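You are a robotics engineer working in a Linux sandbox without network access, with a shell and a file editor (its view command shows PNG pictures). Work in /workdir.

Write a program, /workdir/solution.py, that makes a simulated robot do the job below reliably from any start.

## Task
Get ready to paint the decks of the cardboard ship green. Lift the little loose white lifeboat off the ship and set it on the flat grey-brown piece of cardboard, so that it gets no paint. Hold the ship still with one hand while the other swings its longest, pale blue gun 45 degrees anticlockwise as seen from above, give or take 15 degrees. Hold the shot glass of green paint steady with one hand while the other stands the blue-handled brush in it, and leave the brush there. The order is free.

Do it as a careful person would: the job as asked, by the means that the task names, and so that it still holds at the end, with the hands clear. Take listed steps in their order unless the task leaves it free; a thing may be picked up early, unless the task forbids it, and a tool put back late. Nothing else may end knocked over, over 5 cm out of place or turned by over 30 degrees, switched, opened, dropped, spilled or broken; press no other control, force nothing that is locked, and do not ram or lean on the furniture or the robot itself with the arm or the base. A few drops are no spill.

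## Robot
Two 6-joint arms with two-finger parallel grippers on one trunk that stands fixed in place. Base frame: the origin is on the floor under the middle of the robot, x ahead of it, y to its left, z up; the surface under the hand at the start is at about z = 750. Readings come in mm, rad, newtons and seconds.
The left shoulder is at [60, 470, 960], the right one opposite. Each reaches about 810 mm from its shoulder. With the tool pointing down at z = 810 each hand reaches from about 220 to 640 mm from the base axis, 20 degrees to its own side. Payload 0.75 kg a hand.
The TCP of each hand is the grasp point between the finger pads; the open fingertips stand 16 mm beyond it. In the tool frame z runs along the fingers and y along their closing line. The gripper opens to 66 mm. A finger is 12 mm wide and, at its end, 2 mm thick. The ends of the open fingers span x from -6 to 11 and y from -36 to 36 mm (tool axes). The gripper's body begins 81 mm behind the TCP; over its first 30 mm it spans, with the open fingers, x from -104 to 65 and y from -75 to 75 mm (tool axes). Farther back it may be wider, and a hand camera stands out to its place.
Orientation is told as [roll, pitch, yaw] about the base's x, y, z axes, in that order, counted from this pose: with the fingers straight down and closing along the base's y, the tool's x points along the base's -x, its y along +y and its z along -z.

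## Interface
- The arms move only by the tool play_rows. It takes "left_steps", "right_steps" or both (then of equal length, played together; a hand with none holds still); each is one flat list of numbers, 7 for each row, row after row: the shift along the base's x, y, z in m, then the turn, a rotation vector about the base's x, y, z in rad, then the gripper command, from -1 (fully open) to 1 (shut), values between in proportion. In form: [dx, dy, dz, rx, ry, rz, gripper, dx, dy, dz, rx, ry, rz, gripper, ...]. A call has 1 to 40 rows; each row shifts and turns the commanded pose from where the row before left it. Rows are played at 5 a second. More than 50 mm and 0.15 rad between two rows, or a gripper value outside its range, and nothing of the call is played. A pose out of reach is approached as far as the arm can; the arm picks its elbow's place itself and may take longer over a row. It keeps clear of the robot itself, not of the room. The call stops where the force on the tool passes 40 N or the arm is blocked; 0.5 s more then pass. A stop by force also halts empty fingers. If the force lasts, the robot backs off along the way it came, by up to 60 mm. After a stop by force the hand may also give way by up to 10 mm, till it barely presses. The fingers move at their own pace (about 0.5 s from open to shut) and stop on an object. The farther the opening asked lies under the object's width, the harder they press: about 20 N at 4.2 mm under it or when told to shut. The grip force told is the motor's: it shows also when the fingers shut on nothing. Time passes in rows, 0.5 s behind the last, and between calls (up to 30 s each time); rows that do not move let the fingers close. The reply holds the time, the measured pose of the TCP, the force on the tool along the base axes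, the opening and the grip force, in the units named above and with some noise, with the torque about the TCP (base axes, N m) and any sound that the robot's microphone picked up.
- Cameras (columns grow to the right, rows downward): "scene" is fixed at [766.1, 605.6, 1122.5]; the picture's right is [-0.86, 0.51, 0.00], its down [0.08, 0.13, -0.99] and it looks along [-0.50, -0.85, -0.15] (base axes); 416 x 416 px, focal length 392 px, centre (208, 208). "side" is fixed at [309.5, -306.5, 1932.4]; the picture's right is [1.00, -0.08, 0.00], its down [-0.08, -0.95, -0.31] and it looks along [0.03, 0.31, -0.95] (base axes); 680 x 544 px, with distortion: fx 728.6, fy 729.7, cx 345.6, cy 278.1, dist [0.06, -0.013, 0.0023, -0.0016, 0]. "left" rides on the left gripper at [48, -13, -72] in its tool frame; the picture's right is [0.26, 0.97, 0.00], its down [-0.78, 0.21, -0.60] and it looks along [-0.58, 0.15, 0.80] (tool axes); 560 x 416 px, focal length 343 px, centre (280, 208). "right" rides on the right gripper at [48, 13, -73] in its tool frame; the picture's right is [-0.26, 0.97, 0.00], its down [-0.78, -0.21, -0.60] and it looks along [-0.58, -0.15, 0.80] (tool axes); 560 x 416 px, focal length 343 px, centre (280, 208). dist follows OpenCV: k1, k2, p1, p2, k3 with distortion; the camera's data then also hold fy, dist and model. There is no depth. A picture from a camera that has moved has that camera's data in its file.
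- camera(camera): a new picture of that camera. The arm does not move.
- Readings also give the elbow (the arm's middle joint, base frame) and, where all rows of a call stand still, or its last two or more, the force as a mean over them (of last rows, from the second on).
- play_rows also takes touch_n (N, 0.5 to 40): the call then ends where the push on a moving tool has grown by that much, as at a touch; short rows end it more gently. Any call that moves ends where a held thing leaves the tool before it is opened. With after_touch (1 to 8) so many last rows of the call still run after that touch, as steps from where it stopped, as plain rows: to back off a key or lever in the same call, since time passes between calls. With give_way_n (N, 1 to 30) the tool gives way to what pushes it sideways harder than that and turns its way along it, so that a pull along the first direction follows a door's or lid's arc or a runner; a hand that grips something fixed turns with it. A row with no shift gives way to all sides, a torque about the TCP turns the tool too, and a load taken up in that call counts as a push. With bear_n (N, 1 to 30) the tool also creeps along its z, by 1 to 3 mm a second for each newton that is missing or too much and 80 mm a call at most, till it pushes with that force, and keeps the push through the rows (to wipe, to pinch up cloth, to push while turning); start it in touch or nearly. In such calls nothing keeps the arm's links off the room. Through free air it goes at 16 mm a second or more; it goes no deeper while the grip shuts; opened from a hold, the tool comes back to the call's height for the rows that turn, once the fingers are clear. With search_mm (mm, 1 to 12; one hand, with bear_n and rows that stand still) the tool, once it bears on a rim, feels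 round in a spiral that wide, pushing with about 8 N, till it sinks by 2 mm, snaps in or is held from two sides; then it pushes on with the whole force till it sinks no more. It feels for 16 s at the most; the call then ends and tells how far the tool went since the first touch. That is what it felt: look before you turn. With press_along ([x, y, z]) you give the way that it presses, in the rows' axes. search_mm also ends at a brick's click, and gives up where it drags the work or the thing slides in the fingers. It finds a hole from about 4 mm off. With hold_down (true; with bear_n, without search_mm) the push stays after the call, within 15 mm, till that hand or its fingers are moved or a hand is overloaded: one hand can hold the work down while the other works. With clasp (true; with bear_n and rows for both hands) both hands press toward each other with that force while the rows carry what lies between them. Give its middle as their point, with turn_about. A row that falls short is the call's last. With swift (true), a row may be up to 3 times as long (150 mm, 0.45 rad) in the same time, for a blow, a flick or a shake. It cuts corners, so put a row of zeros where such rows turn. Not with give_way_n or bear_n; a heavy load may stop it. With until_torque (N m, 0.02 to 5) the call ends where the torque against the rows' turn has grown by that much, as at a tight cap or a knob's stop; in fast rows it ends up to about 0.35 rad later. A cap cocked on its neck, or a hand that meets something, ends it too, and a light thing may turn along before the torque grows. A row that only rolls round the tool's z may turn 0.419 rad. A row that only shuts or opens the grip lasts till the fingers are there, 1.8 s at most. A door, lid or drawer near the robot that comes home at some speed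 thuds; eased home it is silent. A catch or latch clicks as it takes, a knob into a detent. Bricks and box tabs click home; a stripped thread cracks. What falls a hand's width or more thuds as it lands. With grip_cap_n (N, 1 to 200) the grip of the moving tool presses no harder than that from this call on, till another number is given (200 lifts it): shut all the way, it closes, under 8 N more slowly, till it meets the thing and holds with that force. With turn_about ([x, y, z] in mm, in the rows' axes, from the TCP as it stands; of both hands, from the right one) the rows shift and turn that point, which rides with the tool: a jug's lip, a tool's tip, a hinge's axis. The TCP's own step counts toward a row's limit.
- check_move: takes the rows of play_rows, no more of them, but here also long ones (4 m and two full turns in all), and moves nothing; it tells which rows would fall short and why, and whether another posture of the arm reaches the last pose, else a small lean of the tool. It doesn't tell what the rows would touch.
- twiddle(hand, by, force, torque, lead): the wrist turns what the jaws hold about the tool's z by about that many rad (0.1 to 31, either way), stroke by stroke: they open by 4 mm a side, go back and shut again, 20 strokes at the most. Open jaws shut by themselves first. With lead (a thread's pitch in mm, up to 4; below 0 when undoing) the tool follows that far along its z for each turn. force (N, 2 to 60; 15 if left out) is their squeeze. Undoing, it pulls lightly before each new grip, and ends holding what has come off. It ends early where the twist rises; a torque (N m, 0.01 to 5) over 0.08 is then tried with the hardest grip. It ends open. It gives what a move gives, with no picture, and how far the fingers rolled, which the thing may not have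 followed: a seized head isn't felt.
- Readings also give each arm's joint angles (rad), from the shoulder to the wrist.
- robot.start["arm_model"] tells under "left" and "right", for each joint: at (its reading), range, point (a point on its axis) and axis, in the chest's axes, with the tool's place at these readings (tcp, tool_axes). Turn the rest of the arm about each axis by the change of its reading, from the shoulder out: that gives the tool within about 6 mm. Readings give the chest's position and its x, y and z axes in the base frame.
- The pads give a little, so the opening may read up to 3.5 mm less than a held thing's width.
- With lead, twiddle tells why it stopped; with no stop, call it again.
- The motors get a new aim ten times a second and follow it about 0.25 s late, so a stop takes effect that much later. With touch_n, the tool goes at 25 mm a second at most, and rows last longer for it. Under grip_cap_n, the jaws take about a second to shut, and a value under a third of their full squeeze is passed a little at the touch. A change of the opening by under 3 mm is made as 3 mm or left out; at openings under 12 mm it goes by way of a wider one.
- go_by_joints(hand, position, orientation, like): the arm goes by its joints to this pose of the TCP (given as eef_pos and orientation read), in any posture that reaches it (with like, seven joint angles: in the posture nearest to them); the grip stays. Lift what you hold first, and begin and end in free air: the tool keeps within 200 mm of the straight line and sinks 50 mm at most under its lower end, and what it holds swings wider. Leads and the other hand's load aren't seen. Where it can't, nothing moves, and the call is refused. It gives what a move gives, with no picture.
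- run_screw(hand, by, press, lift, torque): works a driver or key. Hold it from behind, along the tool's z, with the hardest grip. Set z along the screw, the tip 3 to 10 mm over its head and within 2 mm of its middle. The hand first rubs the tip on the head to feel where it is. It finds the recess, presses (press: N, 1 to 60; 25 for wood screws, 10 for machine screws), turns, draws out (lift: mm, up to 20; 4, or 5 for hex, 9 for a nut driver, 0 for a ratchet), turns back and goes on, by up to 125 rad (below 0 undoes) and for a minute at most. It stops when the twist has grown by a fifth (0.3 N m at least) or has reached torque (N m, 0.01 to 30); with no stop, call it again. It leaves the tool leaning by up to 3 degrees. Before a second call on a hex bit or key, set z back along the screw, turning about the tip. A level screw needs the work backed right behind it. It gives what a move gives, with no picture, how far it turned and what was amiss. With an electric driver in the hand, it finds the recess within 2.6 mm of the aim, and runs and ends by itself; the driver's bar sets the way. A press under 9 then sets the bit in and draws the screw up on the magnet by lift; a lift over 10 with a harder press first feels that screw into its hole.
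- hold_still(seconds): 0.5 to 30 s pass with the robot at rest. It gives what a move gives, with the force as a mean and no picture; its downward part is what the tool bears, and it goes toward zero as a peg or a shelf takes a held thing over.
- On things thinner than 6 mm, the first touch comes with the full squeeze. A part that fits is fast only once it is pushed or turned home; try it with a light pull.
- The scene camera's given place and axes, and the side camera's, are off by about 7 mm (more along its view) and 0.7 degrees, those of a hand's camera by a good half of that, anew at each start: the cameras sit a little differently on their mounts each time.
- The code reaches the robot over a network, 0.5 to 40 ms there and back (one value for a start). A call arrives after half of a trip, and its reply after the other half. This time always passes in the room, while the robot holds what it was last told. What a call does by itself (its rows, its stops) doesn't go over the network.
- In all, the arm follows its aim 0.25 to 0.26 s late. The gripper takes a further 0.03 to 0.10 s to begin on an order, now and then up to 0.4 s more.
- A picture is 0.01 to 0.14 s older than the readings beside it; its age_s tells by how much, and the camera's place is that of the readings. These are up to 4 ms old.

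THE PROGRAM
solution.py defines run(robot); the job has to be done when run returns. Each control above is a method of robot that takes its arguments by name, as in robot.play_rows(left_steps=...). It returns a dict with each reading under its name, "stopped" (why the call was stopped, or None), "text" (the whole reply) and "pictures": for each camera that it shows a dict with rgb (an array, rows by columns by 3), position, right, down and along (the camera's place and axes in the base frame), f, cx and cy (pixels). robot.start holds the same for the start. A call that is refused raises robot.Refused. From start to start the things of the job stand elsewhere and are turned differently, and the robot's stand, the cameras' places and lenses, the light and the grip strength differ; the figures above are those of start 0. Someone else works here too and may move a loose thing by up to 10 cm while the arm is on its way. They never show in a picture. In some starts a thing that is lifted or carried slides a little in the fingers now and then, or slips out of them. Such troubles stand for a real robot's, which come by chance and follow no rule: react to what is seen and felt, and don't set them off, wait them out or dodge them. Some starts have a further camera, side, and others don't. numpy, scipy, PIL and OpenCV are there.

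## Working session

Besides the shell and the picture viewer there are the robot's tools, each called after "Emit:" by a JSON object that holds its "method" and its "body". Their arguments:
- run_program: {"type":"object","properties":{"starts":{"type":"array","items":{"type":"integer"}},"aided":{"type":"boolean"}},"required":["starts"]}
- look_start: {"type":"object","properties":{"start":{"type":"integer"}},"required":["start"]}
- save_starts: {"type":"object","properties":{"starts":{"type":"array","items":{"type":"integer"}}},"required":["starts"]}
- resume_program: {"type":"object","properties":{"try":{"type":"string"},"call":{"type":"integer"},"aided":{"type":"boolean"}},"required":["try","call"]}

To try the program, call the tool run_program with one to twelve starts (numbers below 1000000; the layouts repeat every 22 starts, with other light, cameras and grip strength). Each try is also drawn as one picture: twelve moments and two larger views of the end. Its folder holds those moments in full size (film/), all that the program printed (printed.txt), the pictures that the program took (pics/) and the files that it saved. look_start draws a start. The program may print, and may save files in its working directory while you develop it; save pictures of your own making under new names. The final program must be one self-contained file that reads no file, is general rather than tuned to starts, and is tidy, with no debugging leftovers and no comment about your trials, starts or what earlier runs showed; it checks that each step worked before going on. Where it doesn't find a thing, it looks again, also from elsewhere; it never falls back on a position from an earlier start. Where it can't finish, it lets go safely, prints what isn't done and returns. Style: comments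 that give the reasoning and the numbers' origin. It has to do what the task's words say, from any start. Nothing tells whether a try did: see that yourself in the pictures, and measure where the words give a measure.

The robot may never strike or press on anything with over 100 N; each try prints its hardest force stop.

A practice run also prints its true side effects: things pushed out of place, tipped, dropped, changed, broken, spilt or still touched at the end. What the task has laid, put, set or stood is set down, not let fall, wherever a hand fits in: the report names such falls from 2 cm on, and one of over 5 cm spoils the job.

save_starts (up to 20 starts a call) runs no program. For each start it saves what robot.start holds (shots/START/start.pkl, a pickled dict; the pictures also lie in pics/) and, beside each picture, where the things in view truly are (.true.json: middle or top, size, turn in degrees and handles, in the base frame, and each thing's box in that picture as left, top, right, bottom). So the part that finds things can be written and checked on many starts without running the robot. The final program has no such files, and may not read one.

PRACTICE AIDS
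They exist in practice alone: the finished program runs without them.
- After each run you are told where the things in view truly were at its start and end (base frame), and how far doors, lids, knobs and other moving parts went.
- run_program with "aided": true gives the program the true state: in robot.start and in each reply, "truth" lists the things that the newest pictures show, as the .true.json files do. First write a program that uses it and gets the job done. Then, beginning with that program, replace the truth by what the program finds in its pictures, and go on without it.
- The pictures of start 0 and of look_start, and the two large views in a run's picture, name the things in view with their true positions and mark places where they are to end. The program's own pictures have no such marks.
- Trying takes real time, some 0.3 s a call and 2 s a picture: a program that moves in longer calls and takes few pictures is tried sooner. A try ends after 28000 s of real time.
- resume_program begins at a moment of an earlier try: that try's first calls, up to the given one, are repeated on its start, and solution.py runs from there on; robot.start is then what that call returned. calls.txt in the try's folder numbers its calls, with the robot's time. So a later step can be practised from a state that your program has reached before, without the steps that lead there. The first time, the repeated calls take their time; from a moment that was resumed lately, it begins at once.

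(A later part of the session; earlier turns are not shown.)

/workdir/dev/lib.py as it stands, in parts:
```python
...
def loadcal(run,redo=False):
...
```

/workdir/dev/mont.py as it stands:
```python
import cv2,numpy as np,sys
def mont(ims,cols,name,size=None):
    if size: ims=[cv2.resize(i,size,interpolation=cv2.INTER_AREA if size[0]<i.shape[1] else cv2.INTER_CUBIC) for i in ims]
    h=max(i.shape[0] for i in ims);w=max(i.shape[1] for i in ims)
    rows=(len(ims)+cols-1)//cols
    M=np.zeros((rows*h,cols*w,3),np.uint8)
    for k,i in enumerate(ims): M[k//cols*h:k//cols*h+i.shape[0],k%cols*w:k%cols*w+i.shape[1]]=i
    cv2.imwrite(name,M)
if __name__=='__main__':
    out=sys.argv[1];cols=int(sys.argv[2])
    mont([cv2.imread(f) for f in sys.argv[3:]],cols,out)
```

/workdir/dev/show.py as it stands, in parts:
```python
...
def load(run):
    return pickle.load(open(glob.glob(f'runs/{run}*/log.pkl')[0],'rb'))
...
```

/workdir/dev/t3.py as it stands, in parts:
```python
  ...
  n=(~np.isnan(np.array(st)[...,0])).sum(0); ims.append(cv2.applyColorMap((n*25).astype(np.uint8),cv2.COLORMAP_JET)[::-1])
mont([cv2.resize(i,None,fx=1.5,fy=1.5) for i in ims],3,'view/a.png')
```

Emit:
{"method": "run_program", "body": {"starts": [0,1,2,5,6,7,8,9,10,11], "aided": true}}

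```text
start 0: the program ran to its end; ended at 97 s after 53 calls; force stops 0; side effects: none; picture: runs/011_start0/film.png
truly, at the start (base frame, mm): lifeboat middle [570.0, -118.0, 806.0], turned -90.0 degrees; cardboard test panel middle [235.0, 43.0, 751.0], turned -88.0 degrees; cardboard ship middle [585.0, 34.0, 843.0], turned -96.0 degrees; gun turret middle [593.0, 121.0, 849.0], turned to 0.0 degrees (shut 0.0, open 70.0); shot glass of paint middle [416.0, 53.0, 775.0], turned -105.0 degrees; flat paint brush middle [459.0, -113.0, 754.0], turned 83.0 degrees; dryer switch middle [565.0, -716.0, 800.0], slid to -0.0 (shut 0.0, open 22.0); red flag middle [584.0, 12.0, 938.0], turned -96.0 degrees; red paint pot cap middle [560.0, -515.0, 798.0], turned -90.0 degrees; round paint brush middle [465.0, -496.0, 753.0], turned 88.0 degrees; hair dryer middle [586.0, -673.0, 778.0], turned -90.0 degrees; red paint pot middle [560.0, -515.0, 775.0], turned -90.0 degrees
truly, at the end (base frame, mm): lifeboat middle [570.0, -118.0, 806.0], turned -90.0 degrees; cardboard test panel middle [235.0, 43.0, 751.0], turned -88.0 degrees; cardboard ship middle [585.0, 34.0, 843.0], turned -96.0 degrees; gun turret middle [593.0, 121.0, 849.0], turned to 0.0 degrees (shut 0.0, open 70.0); shot glass of paint middle [416.0, 53.0, 775.0], turned -105.0 degrees; flat paint brush middle [459.0, -113.0, 754.0], turned 83.0 degrees; round paint brush middle [465.0, -496.0, 753.0], turned 88.0 degrees; red paint pot cap middle [560.0, -515.0, 798.0], turned -90.0 degrees; empty shot glass middle [540.0, -425.0, 775.0], turned -90.0 degrees; red paint pot middle [560.0, -515.0, 775.0], turned -90.0 degrees; sponge middle [505.0, -325.0, 766.0]
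truly, parts that move: gun turret turns from 0 (shut) to 70 (open) degrees: 0 at the start, 0 to 0 on the way, 0 at the end; dryer switch slides from 0 (shut) to 22 (open) mm: -0 at the start, -0 to -0 on the way, -0 at the end
['lifeboat', 'cardboard test panel', 'cardboard ship', 'gun turret', 'shot glass of paint', 'flat paint brush', 'dryer switch', 'red flag', 'red paint pot cap', 'round paint brush', 'hair dryer', 'red paint pot']
cal 6.373951175 54 750.8643891281149
right [ 1.05  0.33 -0.32 -0.01 -0.39  2.69] [-0.   -0.04  0.02] [-0.13 -0.02  0.03] 1.0
left [-1.2  -0.59  0.5   0.55  3.66 -4.65] [-0.03 -0.1  -0.08] [-0.04 -0.08  0.05] 1.01
b first miss [ -3.51  -6.6  -15.88] then [ -3.6   -6.64 -15.57] 0 pred err [-0.34  0.06  0.93] slack [0.13 0.04 0.66] True
d first miss [-0.58 -0.47 -2.82] then [-0.25 -0.72 -2.33] 0 pred err [ 0.11 -0.41  0.93] slack [ 0.01 -0.18  0.54] True
e first miss [3.33 3.38 1.96] then [2.82 3.32 1.88] 0 pred err [ 0.13 -0.12  0.27] slack [ 0.2  -0.06  0.33] True
k first miss [-13.21  -2.09 -13.16] then [-12.89  -2.69 -13.76] 0 pred err [0. 0. 0.] slack [0. 0. 0.] False
right [ 1.    0.17 -0.11  0.06 -0.46  2.7 ] [-0.21 -0.    0.03] [-0.09  0.02  0.03] 0.67
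left [-1.16 -0.57  0.5   0.55  3.65 -4.66] [-0.03 -0.11 -0.08] [-0.04 -0.08  0.05] 0.93

start 1: the program ran to its end; ended at 97 s after 53 calls; force stops 0; side effects: none; picture: runs/011_start1/film.png
truly, at the start (base frame, mm): lifeboat middle [570.0, -168.0, 806.0], turned -90.0 degrees; cardboard test panel middle [295.0, -187.0, 751.0], turned -91.0 degrees; cardboard ship middle [585.0, -16.0, 843.0], turned -96.0 degrees; gun turret middle [593.0, 71.0, 849.0], turned to 0.0 degrees (shut 0.0, open 70.0); shot glass of paint middle [409.0, 24.0, 775.0], turned -75.0 degrees; flat paint brush middle [429.0, -181.0, 754.0], turned 87.0 degrees; red flag middle [584.0, -38.0, 938.0], turned -96.0 degrees; sponge middle [505.0, -375.0, 766.0]
truly, at the end (base frame, mm): lifeboat middle [571.0, -157.0, 805.0], turned -92.0 degrees; cardboard test panel middle [295.0, -187.0, 751.0], turned -91.0 degrees; cardboard ship middle [585.0, -16.0, 843.0], turned -96.0 degrees; gun turret middle [593.0, 71.0, 849.0], turned to 0.0 degrees (shut 0.0, open 70.0); shot glass of paint middle [409.0, 24.0, 775.0], turned -75.0 degrees; flat paint brush middle [429.0, -181.0, 754.0], turned 87.0 degrees; round paint brush middle [465.0, -546.0, 753.0], turned 88.0 degrees; red paint pot cap middle [560.0, -565.0, 798.0], turned -90.0 degrees; sponge middle [505.0, -375.0, 766.0]; empty shot glass middle [540.0, -475.0, 775.0], turned -90.0 degrees; red paint pot middle [560.0, -565.0, 775.0], turned -90.0 degrees
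truly, parts that move: gun turret turns from 0 (shut) to 70 (open) degrees: 0 at the start, 0 to 0 on the way, 0 at the end; lamp arm turns from 0 (shut) to 35 (open) degrees: 0 at the start, 0 to 0 on the way, 0 at the end
['lifeboat', 'cardboard test panel', 'cardboard ship', 'gun turret', 'shot glass of paint', 'flat paint brush', 'red flag', 'sponge']
cal 6.060357353 50 750.046203671697
right [-1.02  0.01  0.04  2.03  2.57  1.36] [-0.08 -0.06  0.03] [0.05 0.13 0.02] 1.06
left [ 1.53  0.34 -0.23 -3.6   0.87 -1.76] [-0.08 -0.01  0.03] [ 0.01 -0.09  0.02] 1.05
b first miss [ -7.04  -1.68 -17.1 ] then [ -6.68  -1.4  -17.12] 0 pred err [-0.11 -0.3   0.09] slack [-0.15 -0.1   0.15] True
d first miss [-1.82 -0.49 -3.18] then [-1.41 -0.41 -2.94] 0 pred err [ 0.07 -0.05  0.16] slack [-0.04 -0.03  0.04] True
e first miss [1.98 0.82 3.05] then [1.71 0.73 2.94] 0 pred err [-0.22  0.14 -0.26] slack [-0.11  0.17 -0.14] True
k first miss [-12.98  -0.4  -18.37] then [-12.64  -0.59 -17.92] 0 pred err [ 0.45 -0.19  0.3 ] slack [ 0.35 -0.08  0.17] True
right [-1.03  0.    0.06  2.02  2.56  1.33] [-0.07 -0.03 -0.01] [0.04 0.12 0.02] 0.71
left [ 1.51  0.34 -0.25 -3.57  0.89 -1.76] [-0.14 -0.01  0.11] [-0.01 -0.08  0.02] 0.9

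start 2: the program ran to its end; ended at 95 s after 53 calls; force stops 0; side effects: none; picture: runs/011_start2/film.png
truly, at the start (base frame, mm): lifeboat middle [570.0, -118.0, 806.0], turned -90.0 degrees; cardboard test panel middle [256.0, 12.0, 751.0], turned 101.0 degrees; cardboard ship middle [585.0, 34.0, 843.0], turned -96.0 degrees; gun turret middle [593.0, 121.0, 849.0], turned to 0.0 degrees (shut 0.0, open 70.0); shot glass of paint middle [391.0, 107.0, 775.0], turned 154.0 degrees; flat paint brush middle [327.0, -146.0, 754.0], turned 3.0 degrees; red flag middle [584.0, 12.0, 938.0], turned -96.0 degrees
truly, at the end (base frame, mm): lifeboat middle [570.0, -118.0, 806.0], turned -90.0 degrees; cardboard test panel middle [256.0, 12.0, 751.0], turned 101.0 degrees; cardboard ship middle [585.0, 34.0, 843.0], turned -96.0 degrees; gun turret middle [593.0, 121.0, 849.0], turned to 0.0 degrees (shut 0.0, open 70.0); shot glass of paint middle [391.0, 107.0, 775.0], turned 154.0 degrees; flat paint brush middle [327.0, -146.0, 754.0], turned 3.0 degrees; round paint brush middle [465.0, -496.0, 753.0], turned 88.0 degrees; red paint pot cap middle [560.0, -515.0, 798.0], turned -90.0 degrees; empty shot glass middle [540.0, -425.0, 775.0], turned -90.0 degrees; red paint pot middle [560.0, -515.0, 775.0], turned -90.0 degrees; sponge middle [505.0, -325.0, 766.0]
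truly, parts that move: gun turret turns from 0 (shut) to 70 (open) degrees: 0 at the start, 0 to 0 on the way, 0 at the end
['lifeboat', 'cardboard test panel', 'cardboard ship', 'gun turret', 'shot glass of paint', 'flat paint brush', 'red flag']
cal 7.013278678 57 751.584321149748
right [-0.02 -0.3   0.07  1.65 -0.76 -1.23] [-0.08  0.08  0.01] [ 0.03 -0.03 -0.02] 1.05
left [-0.35  0.09 -0.29 -0.39  1.93  2.39] [-0.13  0.02  0.04] [-0.    0.24 -0.02] 1.04
b first miss [ -8.89   1.46 -17.35] then [ -8.58   1.63 -17.81] 0 pred err [-0.12 -0.16 -0.65] slack [-0.34 -0.06 -0.33] True
d first miss [-1.12 -1.39 -3.5 ] then [-0.59 -1.69 -3.92] 0 pred err [-0.42 -0.   -0.81] slack [-0.42  0.01 -0.31] True
e first miss [ 2.45 -3.    3.41] then [ 1.84 -2.7   3.78] 0 pred err [-0.16  0.17 -0.19] slack [-0.03  0.16 -0.06] True
k first miss [-11.3   -0.74 -14.4 ] then [-11.09  -0.95 -14.31] 0 pred err [0. 0. 0.] slack [0. 0. 0.] False
right [-0.01 -0.19  0.06  1.6  -0.84 -1.24] [ 0.03  0.13 -0.03] [ 0.01 -0.05 -0.02] 0.71
left [-0.4   0.1  -0.22 -0.4   1.84  2.37] [-0.07  0.03  0.09] [ 0.    0.24 -0.03] 0.95

start 5: the program ran to its end; ended at 96 s after 53 calls; force stops 0; side effects: none; picture: runs/011_start5/film.png
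truly, at the start (base frame, mm): lifeboat middle [520.0, -118.0, 806.0], turned -90.0 degrees; cardboard test panel middle [270.0, -147.0, 751.0], turned -169.0 degrees; cardboard ship middle [535.0, 34.0, 843.0], turned -96.0 degrees; gun turret middle [543.0, 121.0, 849.0], turned to 0.0 degrees (shut 0.0, open 70.0); shot glass of paint middle [336.0, 113.0, 775.0], turned -11.0 degrees; flat paint brush middle [409.0, -113.0, 754.0], turned 83.0 degrees; red flag middle [534.0, 12.0, 938.0], turned -96.0 degrees; sponge middle [455.0, -325.0, 766.0]
truly, at the end (base frame, mm): lifeboat middle [520.0, -118.0, 806.0], turned -90.0 degrees; cardboard test panel middle [270.0, -147.0, 751.0], turned -169.0 degrees; cardboard ship middle [535.0, 34.0, 843.0], turned -96.0 degrees; gun turret middle [543.0, 121.0, 849.0], turned to 0.0 degrees (shut 0.0, open 70.0); shot glass of paint middle [336.0, 113.0, 775.0], turned -11.0 degrees; flat paint brush middle [409.0, -113.0, 754.0], turned 83.0 degrees; round paint brush middle [415.0, -496.0, 753.0], turned 88.0 degrees; red paint pot cap middle [510.0, -515.0, 798.0], turned -90.0 degrees; empty shot glass middle [490.0, -425.0, 775.0], turned -90.0 degrees; red paint pot middle [510.0, -515.0, 775.0], turned -90.0 degrees; sponge middle [455.0, -325.0, 766.0]; grey paint pot cap middle [620.0, -500.0, 798.0], turned -90.0 degrees; dryer switch middle [515.0, -716.0, 800.0], slid to -0.0 (shut 0.0, open 22.0); rinse jar middle [590.0, -360.0, 792.0], turned -90.0 degrees
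truly, parts that move: gun turret turns from 0 (shut) to 70 (open) degrees: 0 at the start, 0 to 0 on the way, 0 at the end; dryer switch slides from 0 (shut) to 22 (open) mm: -0 at the start, -0 to -0 on the way, -0 at the end
['lifeboat', 'cardboard test panel', 'cardboard ship', 'gun turret', 'shot glass of paint', 'flat paint brush', 'red flag', 'sponge']
cal 6.011857785 50 749.455128398152
right [ 0.82  0.24 -0.18 -0.91  0.59  0.65] [-0.06  0.01  0.1 ] [-0.06 -0.01  0.01] 1.05
left [-0.4   0.37 -0.33 -0.43  3.1  -1.29] [-0.04 -0.04 -0.06] [-0.12  0.07  0.02] 1.03
b first miss [-12.67   0.37 -13.86] then [-12.05   0.46 -13.41] 0 pred err [ 0.47 -0.14  0.29] slack [ 0.13 -0.05  0.08] True
d first miss [-0.78  0.09 -2.21] then [-0.62  0.2  -1.86] 0 pred err [0.09 0.1  0.28] slack [0.24 0.08 0.14] True
e first miss [ 4.55 -1.55  3.42] then [ 4.38 -1.54  3.39] 0 pred err [ 0.32  0.21 -0.21] slack [ 0.29  0.17 -0.13] True
k first miss [-10.8   -1.25  -9.61] then [-10.6   -1.17  -9.99] 0 pred err [0.9  0.17 0.26] slack [0.44 0.18 0.27] True
right [ 0.77  0.21 -0.17 -0.89  0.58  0.61] [-0.09 -0.05  0.25] [-0.04  0.01  0.01] 0.65
left [-0.43  0.41 -0.4  -0.39  3.11 -1.33] [-0.15  0.   -0.02] [-0.15  0.09  0.01] 0.8

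start 6: the program ran to its end; ended at 95 s after 53 calls; force stops 0; side effects: none; picture: runs/011_start6/film.png
truly, at the start (base frame, mm): lifeboat middle [520.0, -168.0, 806.0], turned -90.0 degrees; cardboard test panel middle [233.0, -1.0, 751.0], turned -168.0 degrees; cardboard ship middle [535.0, -16.0, 843.0], turned -96.0 degrees; gun turret middle [543.0, 71.0, 849.0], turned to 0.0 degrees (shut 0.0, open 70.0); shot glass of paint middle [357.0, 138.0, 775.0], turned -162.0 degrees; flat paint brush middle [409.0, -163.0, 754.0], turned 83.0 degrees; red flag middle [534.0, -38.0, 938.0], turned -96.0 degrees; sponge middle [455.0, -375.0, 766.0]
truly, at the end (base frame, mm): lifeboat middle [535.0, -141.0, 805.0], turned -99.0 degrees; cardboard test panel middle [233.0, -1.0, 751.0], turned -168.0 degrees; cardboard ship middle [535.0, -16.0, 843.0], turned -96.0 degrees; gun turret middle [543.0, 71.0, 849.0], turned to 0.0 degrees (shut 0.0, open 70.0); shot glass of paint middle [357.0, 138.0, 775.0], turned -162.0 degrees; flat paint brush middle [409.0, -163.0, 754.0], turned 83.0 degrees; round paint brush middle [415.0, -546.0, 753.0], turned 88.0 degrees; red paint pot cap middle [510.0, -565.0, 798.0], turned -90.0 degrees; empty shot glass middle [490.0, -475.0, 775.0], turned -90.0 degrees; sponge middle [455.0, -375.0, 766.0]; red paint pot middle [510.0, -565.0, 775.0], turned -90.0 degrees; rinse jar middle [590.0, -410.0, 792.0], turned -90.0 degrees; grey paint pot cap middle [620.0, -550.0, 798.0], turned -90.0 degrees
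truly, parts that move: gun turret turns from 0 (shut) to 70 (open) degrees: 0 at the start, 0 to 0 on the way, 0 at the end
['lifeboat', 'cardboard test panel', 'cardboard ship', 'gun turret', 'shot glass of paint', 'flat paint brush', 'red flag', 'sponge']
cal 6.398107605 49 749.2802075584864
right [ 0.75  0.01  0.11 -3.26  0.35  0.65] [-0.22 -0.04  0.07] [0.15 0.03 0.01] 1.05
left [-0.1   0.11 -0.13  1.27 -0.84  1.56] [-0.   -0.06 -0.07] [ 0.09 -0.07 -0.01] 1.02
b first miss [ -8.75  -2.66 -13.97] then [ -8.02  -2.27 -13.47] 0 pred err [ 0.47  0.19 -0.14] slack [ 0.03  0.1  -0.39] True
d first miss [-2.07  0.51 -2.89] then [-1.89  0.63 -2.95] 0 pred err [-0.21  0.23 -0.65] slack [-0.11  0.13 -0.39] True
e first miss [ 3.39 -0.79  4.1 ] then [ 3.37 -1.04  4.11] 0 pred err [-0.19  0.2  -0.5 ] slack [-0.15  0.26 -0.46] True
k first miss [ -9.11   0.16 -14.51] then [ -8.92  -0.29 -14.15] 0 pred err [ 0.18 -0.24  0.18] slack [ 0.14 -0.1   0.08] True
right [ 0.77  0.07 -0.02 -3.3   0.42  0.64] [-0.12  0.01  0.16] [0.13 0.05 0.01] 0.63
left [-0.1   0.1  -0.18  1.28 -0.79  1.59] [-0.04 -0.06 -0.  ] [ 0.09 -0.07 -0.01] 0.81

start 7: the program ran to its end; ended at 96 s after 53 calls; force stops 0; side effects: none; picture: runs/011_start7/film.png
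truly, at the start (base frame, mm): lifeboat middle [520.0, -168.0, 806.0], turned -90.0 degrees; cardboard test panel middle [229.0, -161.0, 751.0], turned 0.0 degrees; cardboard ship middle [535.0, -16.0, 843.0], turned -96.0 degrees; gun turret middle [543.0, 71.0, 849.0], turned to 0.0 degrees (shut 0.0, open 70.0); shot glass of paint middle [330.0, -27.0, 775.0], turned 86.0 degrees; flat paint brush middle [342.0, -274.0, 754.0], turned -3.0 degrees; red flag middle [534.0, -38.0, 938.0], turned -96.0 degrees; sponge middle [455.0, -375.0, 766.0]
truly, at the end (base frame, mm): lifeboat middle [531.0, -140.0, 805.0], turned -97.0 degrees; cardboard test panel middle [229.0, -161.0, 751.0], turned 0.0 degrees; cardboard ship middle [535.0, -16.0, 843.0], turned -95.0 degrees; gun turret middle [543.0, 71.0, 849.0], turned to -0.0 degrees (shut 0.0, open 70.0); shot glass of paint middle [330.0, -27.0, 775.0], turned 86.0 degrees; flat paint brush middle [342.0, -274.0, 754.0], turned -3.0 degrees; round paint brush middle [415.0, -546.0, 753.0], turned 88.0 degrees; red paint pot cap middle [510.0, -565.0, 798.0], turned -90.0 degrees; empty shot glass middle [490.0, -475.0, 775.0], turned -90.0 degrees; sponge middle [455.0, -375.0, 766.0]; red paint pot middle [510.0, -565.0, 775.0], turned -90.0 degrees; rinse jar middle [590.0, -410.0, 792.0], turned -90.0 degrees; grey paint pot cap middle [620.0, -550.0, 798.0], turned -90.0 degrees; lamp arm middle [634.0, 369.0, 1353.0], turned to 0.0 degrees (shut 0.0, open 35.0)
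truly, parts that move: gun turret turns from 0 (shut) to 70 (open) degrees: 0 at the start, 0 to 0 on the way, -0 at the end; lamp arm turns from 0 (shut) to 35 (open) degrees: 0 at the start, 0 to 0 on the way, 0 at the end
['lifeboat', 'cardboard test panel', 'cardboard ship', 'gun turret', 'shot glass of paint', 'flat paint brush', 'red flag', 'sponge']
cal 5.849802147 50 752.2491299392166
right [-1.58 -0.44  0.14  1.75  1.8  -0.27] [ 0.02  0.04 -0.  ] [-0.06 -0.11 -0.01] 1.09
left [ 2.5   0.73 -1.28 -3.8  -1.57  0.8 ] [-0.2   0.05  0.16] [ 0.23  0.05 -0.01] 1.06
b first miss [ -7.37  -2.47 -10.07] then [ -6.83  -2.46 -10.24] 0 pred err [ 0.04 -0.33 -0.58] slack [-0.19 -0.18 -0.32] True
d first miss [-1.85 -0.87 -3.9 ] then [-1.71 -0.53 -4.2 ] 0 pred err [-0.53  0.29 -0.75] slack [-0.42  0.16 -0.38] True
e first miss [ 2.78 -0.33  0.7 ] then [ 2.56 -0.54  0.7 ] 0 pred err [-0.41 -0.13 -0.29] slack [-0.18 -0.01 -0.18] True
k first miss [-10.05   5.75 -14.41] then [ -9.88   5.4  -14.08] 0 pred err [-0.17 -0.37  0.05] slack [-0.07 -0.25 -0.02] True
right [-1.55 -0.4   0.22  1.67  1.69 -0.26] [ 0.07  0.11 -0.1 ] [-0.13 -0.1  -0.01] 0.7
left [ 2.5   0.75 -1.24 -3.82 -1.61  0.83] [-0.17  0.03  0.25] [ 0.23  0.05 -0.01] 0.84

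start 8: the program ran to its end; ended at 97 s after 53 calls; force stops 0; side effects: none; picture: runs/011_start8/film.png
truly, at the start (base frame, mm): lifeboat middle [570.0, -168.0, 806.0], turned -90.0 degrees; cardboard test panel middle [280.0, -97.0, 751.0], turned -38.0 degrees; cardboard ship middle [585.0, -16.0, 843.0], turned -96.0 degrees; gun turret middle [593.0, 71.0, 849.0], turned to 0.0 degrees (shut 0.0, open 70.0); shot glass of paint middle [402.0, 108.0, 775.0], turned 14.0 degrees; flat paint brush middle [425.0, -131.0, 754.0], turned -95.0 degrees; red flag middle [584.0, -38.0, 938.0], turned -96.0 degrees; sponge middle [505.0, -375.0, 766.0]
truly, at the end (base frame, mm): lifeboat middle [570.0, -168.0, 806.0], turned -90.0 degrees; cardboard test panel middle [280.0, -97.0, 751.0], turned -38.0 degrees; cardboard ship middle [585.0, -16.0, 843.0], turned -96.0 degrees; gun turret middle [593.0, 71.0, 849.0], turned to 0.0 degrees (shut 0.0, open 70.0); shot glass of paint middle [402.0, 108.0, 775.0], turned 14.0 degrees; flat paint brush middle [425.0, -131.0, 754.0], turned -95.0 degrees; round paint brush middle [465.0, -546.0, 753.0], turned 88.0 degrees; sponge middle [505.0, -375.0, 766.0]; red paint pot cap middle [560.0, -565.0, 798.0], turned -90.0 degrees; empty shot glass middle [540.0, -475.0, 775.0], turned -90.0 degrees; red paint pot middle [560.0, -565.0, 775.0], turned -90.0 degrees
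truly, parts that move: gun turret turns from 0 (shut) to 70 (open) degrees: 0 at the start, 0 to 0 on the way, 0 at the end
['lifeboat', 'cardboard test panel', 'cardboard ship', 'gun turret', 'shot glass of paint', 'flat paint brush', 'red flag', 'sponge']
cal 6.015751647 50 749.3211056496601
right [ 0.58  0.42 -0.32 -2.68  0.76 -1.87] [-0.08  0.05  0.  ] [ 0.09 -0.08 -0.02] 1.09
left [-0.26 -0.39  0.31  1.96 -1.57 -0.47] [ 0.02 -0.05 -0.  ] [ 0.19 -0.05  0.01] 1.07
b first miss [ -7.35   4.6  -17.54] then [ -6.89   4.87 -16.83] 0 pred err [0.59 0.08 0.55] slack [ 0.26 -0.01  0.1 ] True
d first miss [-1.   -4.   -3.27] then [-0.34 -4.09 -2.57] 0 pred err [0.17 0.07 0.47] slack [0.22 0.04 0.17] True
e first miss [ 5.13 -1.2   4.53] then [ 4.95 -1.38  4.33] 0 pred err [ 0.16 -0.12 -0.2 ] slack [ 0.22 -0.01 -0.  ] True
k first miss [-10.16  -4.35 -15.98] then [ -9.92  -4.63 -16.1 ] 0 pred err [-0.26  0.1  -0.45] slack [-0.24  0.01 -0.26] True
right [ 0.54  0.39 -0.37 -2.63  0.8  -1.91] [-0.16  0.01  0.12] [ 0.12 -0.05 -0.02] 0.74
left [-0.25 -0.37  0.25  1.95 -1.52 -0.47] [ 0.05 -0.07 -0.11] [ 0.2  -0.05  0.01] 0.92

start 9: the program ran to its end; ended at 96 s after 53 calls; force stops 0; side effects: none; picture: runs/011_start9/film.png
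truly, at the start (base frame, mm): lifeboat middle [570.0, -118.0, 806.0], turned -90.0 degrees; cardboard test panel middle [228.0, 25.0, 751.0], turned 53.0 degrees; cardboard ship middle [585.0, 34.0, 843.0], turned -96.0 degrees; gun turret middle [593.0, 121.0, 849.0], turned to 0.0 degrees (shut 0.0, open 70.0); shot glass of paint middle [369.0, 161.0, 775.0], turned 179.0 degrees; flat paint brush middle [408.0, -10.0, 754.0], turned 80.0 degrees; red flag middle [584.0, 12.0, 938.0], turned -96.0 degrees
truly, at the end (base frame, mm): lifeboat middle [570.0, -118.0, 806.0], turned -90.0 degrees; cardboard test panel middle [228.0, 25.0, 751.0], turned 53.0 degrees; cardboard ship middle [585.0, 34.0, 843.0], turned -96.0 degrees; gun turret middle [593.0, 121.0, 849.0], turned to 0.0 degrees (shut 0.0, open 70.0); shot glass of paint middle [369.0, 161.0, 775.0], turned 179.0 degrees; flat paint brush middle [408.0, -10.0, 754.0], turned 80.0 degrees; round paint brush middle [465.0, -496.0, 753.0], turned 88.0 degrees; red paint pot cap middle [560.0, -515.0, 798.0], turned -90.0 degrees; empty shot glass middle [540.0, -425.0, 775.0], turned -90.0 degrees; sponge middle [505.0, -325.0, 766.0]; red paint pot middle [560.0, -515.0, 775.0], turned -90.0 degrees
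truly, parts that move: gun turret turns from 0 (shut) to 70 (open) degrees: 0 at the start, 0 to 0 on the way, 0 at the end
['lifeboat', 'cardboard test panel', 'cardboard ship', 'gun turret', 'shot glass of paint', 'flat paint brush', 'red flag']
cal 6.494266725999999 53 748.3466390768031
right [-0.02  0.32  0.14 -2.21  0.47  0.49] [-0.19  0.04  0.02] [-0.04  0.18  0.  ] 1.05
left [-0.13 -0.04  0.17  1.97 -2.37  6.26] [-0.06 -0.08  0.03] [ 0.05  0.07 -0.06] 1.04
b first miss [ -9.72   2.9  -18.23] then [ -9.77   3.12 -17.84] 0 pred err [ 0.09 -0.06  0.7 ] slack [ 0.33 -0.1   0.43] True
d first miss [-2.22  0.57 -0.5 ] then [-1.95  0.6   0.18] 0 pred err [ 0.48 -0.05  0.94] slack [0.52 0.01 0.39] True
e first miss [ 2.14 -2.75 -0.09] then [ 2.09 -2.68  0.16] 0 pred err [0.46 0.29 0.07] slack [ 0.25  0.2  -0.07] True
k first miss [ -7.    -0.35 -14.12] then [ -7.    -0.79 -13.77] 0 pred err [-0.29 -0.15 -0.09] slack [-0.09 -0.07 -0.13] True
right [-0.03  0.2   0.15 -2.14  0.56  0.49] [-0.28 -0.04  0.1 ] [-0.01  0.2   0.01] 0.66
left [-0.03 -0.06  0.09  1.97 -2.27  6.33] [-0.09 -0.09 -0.02] [ 0.05  0.06 -0.06] 0.88

start 10: the program ran to its end; ended at 97 s after 53 calls; force stops 0; side effects: none; picture: runs/011_start10/film.png
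truly, at the start (base frame, mm): lifeboat middle [570.0, -168.0, 806.0], turned -90.0 degrees; cardboard test panel middle [296.0, -85.0, 751.0], turned -31.0 degrees; cardboard ship middle [585.0, -16.0, 843.0], turned -96.0 degrees; gun turret middle [593.0, 71.0, 849.0], turned to 0.0 degrees (shut 0.0, open 70.0); shot glass of paint middle [436.0, 150.0, 775.0], turned -173.0 degrees; flat paint brush middle [459.0, -163.0, 754.0], turned 83.0 degrees; red flag middle [584.0, -38.0, 938.0], turned -96.0 degrees; round paint brush middle [465.0, -546.0, 753.0], turned 88.0 degrees; red paint pot cap middle [560.0, -565.0, 798.0], turned -90.0 degrees
truly, at the end (base frame, mm): lifeboat middle [570.0, -168.0, 806.0], turned -90.0 degrees; cardboard test panel middle [296.0, -85.0, 751.0], turned -31.0 degrees; cardboard ship middle [585.0, -16.0, 843.0], turned -96.0 degrees; gun turret middle [593.0, 71.0, 849.0], turned to 0.0 degrees (shut 0.0, open 70.0); shot glass of paint middle [436.0, 150.0, 775.0], turned -173.0 degrees; flat paint brush middle [459.0, -163.0, 754.0], turned 83.0 degrees; round paint brush middle [465.0, -546.0, 753.0], turned 88.0 degrees; red paint pot cap middle [560.0, -565.0, 798.0], turned -90.0 degrees; sponge middle [505.0, -375.0, 766.0]; empty shot glass middle [540.0, -475.0, 775.0], turned -90.0 degrees; red paint pot middle [560.0, -565.0, 775.0], turned -90.0 degrees
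truly, parts that move: gun turret turns from 0 (shut) to 70 (open) degrees: 0 at the start, 0 to 0 on the way, 0 at the end; lamp arm turns from 0 (shut) to 35 (open) degrees: 0 at the start, 0 to 0 on the way, 0 at the end
['lifeboat', 'cardboard test panel', 'cardboard ship', 'gun turret', 'shot glass of paint', 'flat paint brush', 'red flag', 'round paint brush', 'red paint pot cap']
cal 5.993853474 54 751.6937221426712
right [-0.15 -0.41  0.12  1.91  0.23 -2.28] [-0.2  -0.04 -0.1 ] [-0.05 -0.12 -0.02] 1.03
left [ 0.12 -0.06 -0.05 -1.07  2.05  0.55] [-0.06  0.07  0.06] [ 0.13  0.06 -0.01] 1.03
b first miss [ -3.37  -4.94 -14.27] then [ -2.4   -4.83 -14.55] 0 pred err [ 0.55 -0.39 -1.2 ] slack [-0.32 -0.12 -0.84] True
d first miss [ 0.01 -0.85 -2.27] then [ 0.49 -0.67 -2.68] 0 pred err [-0.19  0.03 -1.12] slack [-0.42  0.01 -0.59] True
e first miss [3.36 1.32 0.82] then [3.06 1.4  0.59] 0 pred err [-0.54  0.07 -0.51] slack [-0.33  0.07 -0.37] True
k first miss [-11.73  -4.38 -11.64] then [-11.54  -4.7  -11.35] 0 pred err [0. 0. 0.] slack [0. 0. 0.] False
right [-0.13 -0.16 -0.14  1.79  0.27 -2.36] [ 0.07 -0.   -0.18] [-0.12 -0.15 -0.02] 0.7
left [ 0.03 -0.06 -0.02 -1.08  2.01  0.55] [-0.03  0.08  0.09] [ 0.13  0.05 -0.01] 0.95

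start 11: the program ran to its end; ended at 96 s after 53 calls; force stops 0; side effects: none; picture: runs/011_start11/film.png
truly, at the start (base frame, mm): lifeboat middle [520.0, -168.0, 806.0], turned -90.0 degrees; cardboard test panel middle [264.0, -170.0, 751.0], turned 32.0 degrees; cardboard ship middle [535.0, -16.0, 843.0], turned -96.0 degrees; gun turret middle [543.0, 71.0, 849.0], turned to 0.0 degrees (shut 0.0, open 70.0); shot glass of paint middle [370.0, 14.0, 775.0], turned -143.0 degrees; flat paint brush middle [410.0, -163.0, 754.0], turned 83.0 degrees; red flag middle [534.0, -38.0, 938.0], turned -96.0 degrees; sponge middle [455.0, -375.0, 766.0]
truly, at the end (base frame, mm): lifeboat middle [520.0, -168.0, 806.0], turned -90.0 degrees; cardboard test panel middle [264.0, -170.0, 751.0], turned 32.0 degrees; cardboard ship middle [535.0, -16.0, 843.0], turned -96.0 degrees; gun turret middle [543.0, 71.0, 849.0], turned to 0.0 degrees (shut 0.0, open 70.0); shot glass of paint middle [370.0, 14.0, 775.0], turned -143.0 degrees; flat paint brush middle [410.0, -163.0, 754.0], turned 83.0 degrees; round paint brush middle [415.0, -546.0, 753.0], turned 88.0 degrees; red paint pot cap middle [510.0, -565.0, 798.0], turned -90.0 degrees; empty shot glass middle [490.0, -475.0, 775.0], turned -90.0 degrees; sponge middle [455.0, -375.0, 766.0]; red paint pot middle [510.0, -565.0, 775.0], turned -90.0 degrees; rinse jar middle [590.0, -410.0, 792.0], turned -90.0 degrees; lamp arm middle [634.0, 369.0, 1353.0], turned to 0.0 degrees (shut 0.0, open 35.0); grey paint pot cap middle [620.0, -550.0, 798.0], turned -90.0 degrees
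truly, parts that move: gun turret turns from 0 (shut) to 70 (open) degrees: 0 at the start, 0 to 0 on the way, 0 at the end; lamp arm turns from 0 (shut) to 35 (open) degrees: 0 at the start, 0 to 0 on the way, 0 at the end
['lifeboat', 'cardboard test panel', 'cardboard ship', 'gun turret', 'shot glass of paint', 'flat paint brush', 'red flag', 'sponge']
cal 6.558715371 49 751.5088397301175
right [-1.51 -0.23  0.1   5.22  1.52 -0.24] [ 0.03  0.02 -0.06] [-0.12  0.14 -0.  ] 1.07
left [ 1.02  0.1  -0.11 -3.65  2.65 -0.31] [0.03 0.01 0.19] [-0.08  0.27  0.  ] 1.03
b first miss [ -7.25   3.42 -10.72] then [ -7.47   3.66 -10.54] 0 pred err [-0.73 -0.05  0.56] slack [-0.23 -0.04  0.52] True
d first miss [-4.05 -1.12 -2.22] then [-3.2  -0.71 -1.83] 0 pred err [-0.06  0.03  0.4 ] slack [-0.1   0.04  0.21] True
e first miss [ 4.24 -1.17  1.53] then [ 4.04 -0.94  1.72] 0 pred err [-0.24 -0.24  0.28] slack [ 0.01 -0.26  0.32] True
k first miss [-10.89   2.05 -14.05] then [-10.53   1.88 -13.82] 0 pred err [0.36 0.12 0.31] slack [0.08 0.04 0.27] True
right [-1.5  -0.31  0.23  5.25  1.51 -0.16] [-0.05  0.02 -0.18] [-0.11  0.08 -0.  ] 0.73
left [ 1.02  0.1  -0.1  -3.66  2.63 -0.38] [0.02 0.01 0.22] [-0.07  0.28  0.  ] 0.84
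```

```bash
cd /workdir && cat > dev/t1.py <<'EOF'
from lib import *
ims=[]
for run in sys.argv[1:]:
  D=pickle.load(open(f'/workdir/runs/{run}/log.pkl','rb'))
  for e in D['log']:
    if e['tag'] in 'bde':
        im=e['pic']['rgb'][::-1,::-1,::-1].copy(); cv2.putText(im,run+e['tag'],(5,18),0,.7,(255,0,255),2); ims.append(im)
mont(ims,3,'view/a.png')
EOF
python3 dev/t1.py 011_start1 011_start6 011_start7
for s in 0 1 2 5 6 7 8 9 10 11; do echo $s; done | xargs -P2 -I{} sh -c 'cd dev && python3 -c "from lib import *; loadcal(\"011_start{}/\")"'
```

```text
Traceback (most recent call last):
  File "<string>", line 1, in <module>
    from lib import *; loadcal("011_start1/")
                       ~~~~~~~^^^^^^^^^^^^^^^
  File "/workdir/dev/lib.py", line 11, in loadcal
    D=pickle.load(open(d+'/log.pkl','rb'))
                  ~~~~^^^^^^^^^^^^^^^^^^^
FileNotFoundError: [Errno 2] No such file or directory: '/workdir/runs/011_start1/film/log.pkl'
Traceback (most recent call last):
  File "<string>", line 1, in <module>
    from lib import *; loadcal("011_start0/")
                       ~~~~~~~^^^^^^^^^^^^^^^
  File "/workdir/dev/lib.py", line 11, in loadcal
    D=pickle.load(open(d+'/log.pkl','rb'))
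                  ~~~~^^^^^^^^^^^^^^^^^^^
FileNotFoundError: [Errno 2] No such file or directory: '/workdir/runs/011_start0/film/log.pkl'
Traceback (most recent call last):
  File "<string>", line 1, in <module>
    from lib import *; loadcal("011_start2/")
                       ~~~~~~~^^^^^^^^^^^^^^^
  File "/workdir/dev/lib.py", line 11, in loadcal
    D=pickle.load(open(d+'/log.pkl','rb'))
                  ~~~~^^^^^^^^^^^^^^^^^^^
FileNotFoundError: [Errno 2] No such file or directory: '/workdir/runs/011_start2/film/log.pkl'
Traceback (most recent call last):
  File "<string>", line 1, in <module>
    from lib import *; loadcal("011_start5/")
                       ~~~~~~~^^^^^^^^^^^^^^^
  File "/workdir/dev/lib.py", line 11, in loadcal
    D=pickle.load(open(d+'/log.pkl','rb'))
                  ~~~~^^^^^^^^^^^^^^^^^^^
FileNotFoundError: [Errno 2] No such file or directory: '/workdir/runs/011_start5/film/log.pkl'
Traceback (most recent call last):
  File "<string>", line 1, in <module>
    from lib import *; loadcal("011_start6/")
                       ~~~~~~~^^^^^^^^^^^^^^^
  File "/workdir/dev/lib.py", line 11, in loadcal
    D=pickle.load(open(d+'/log.pkl','rb'))
                  ~~~~^^^^^^^^^^^^^^^^^^^
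FileNotFoundError: [Errno 2] No such file or directory: '/workdir/runs/011_start6/film/log.pkl'
Traceback (most recent call last):
  File "<string>", line 1, in <module>
    from lib import *; loadcal("011_start7/")
                       ~~~~~~~^^^^^^^^^^^^^^^
  File "/workdir/dev/lib.py", line 11, in loadcal
    D=pickle.load(open(d+'/log.pkl','rb'))
                  ~~~~^^^^^^^^^^^^^^^^^^^
FileNotFoundError: [Errno 2] No such file or directory: '/workdir/runs/011_start7/film/log.pkl'
Traceback (most recent call last):
  File "<string>", line 1, in <module>
    from lib import *; loadcal("011_start8/")
                       ~~~~~~~^^^^^^^^^^^^^^^
  File "/workdir/dev/lib.py", line 11, in loadcal
    D=pickle.load(open(d+'/log.pkl','rb'))
                  ~~~~^^^^^^^^^^^^^^^^^^^
FileNotFoundError: [Errno 2] No such file or directory: '/workdir/runs/011_start8/film/log.pkl'
Traceback (most recent call last):
  File "<string>", line 1, in <module>
    from lib import *; loadcal("011_start9/")
                       ~~~~~~~^^^^^^^^^^^^^^^
  File "/workdir/dev/lib.py", line 11, in loadcal
    D=pickle.load(open(d+'/log.pkl','rb'))
                  ~~~~^^^^^^^^^^^^^^^^^^^
FileNotFoundError: [Errno 2] No such file or directory: '/workdir/runs/011_start9/film/log.pkl'
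Traceback (most recent call last):
  File "<string>", line 1, in <module>
    from lib import *; loadcal("011_start10/")
                       ~~~~~~~^^^^^^^^^^^^^^^^
  File "/workdir/dev/lib.py", line 11, in loadcal
    D=pickle.load(open(d+'/log.pkl','rb'))
                  ~~~~^^^^^^^^^^^^^^^^^^^
FileNotFoundError: [Errno 2] No such file or directory: '/workdir/runs/011_start10/film/log.pkl'
Traceback (most recent call last):
  File "<string>", line 1, in <module>
    from lib import *; loadcal("011_start11/")
                       ~~~~~~~^^^^^^^^^^^^^^^^
  File "/workdir/dev/lib.py", line 11, in loadcal
    D=pickle.load(open(d+'/log.pkl','rb'))
                  ~~~~^^^^^^^^^^^^^^^^^^^
FileNotFoundError: [Errno 2] No such file or directory: '/workdir/runs/011_start11/film/log.pkl'
```

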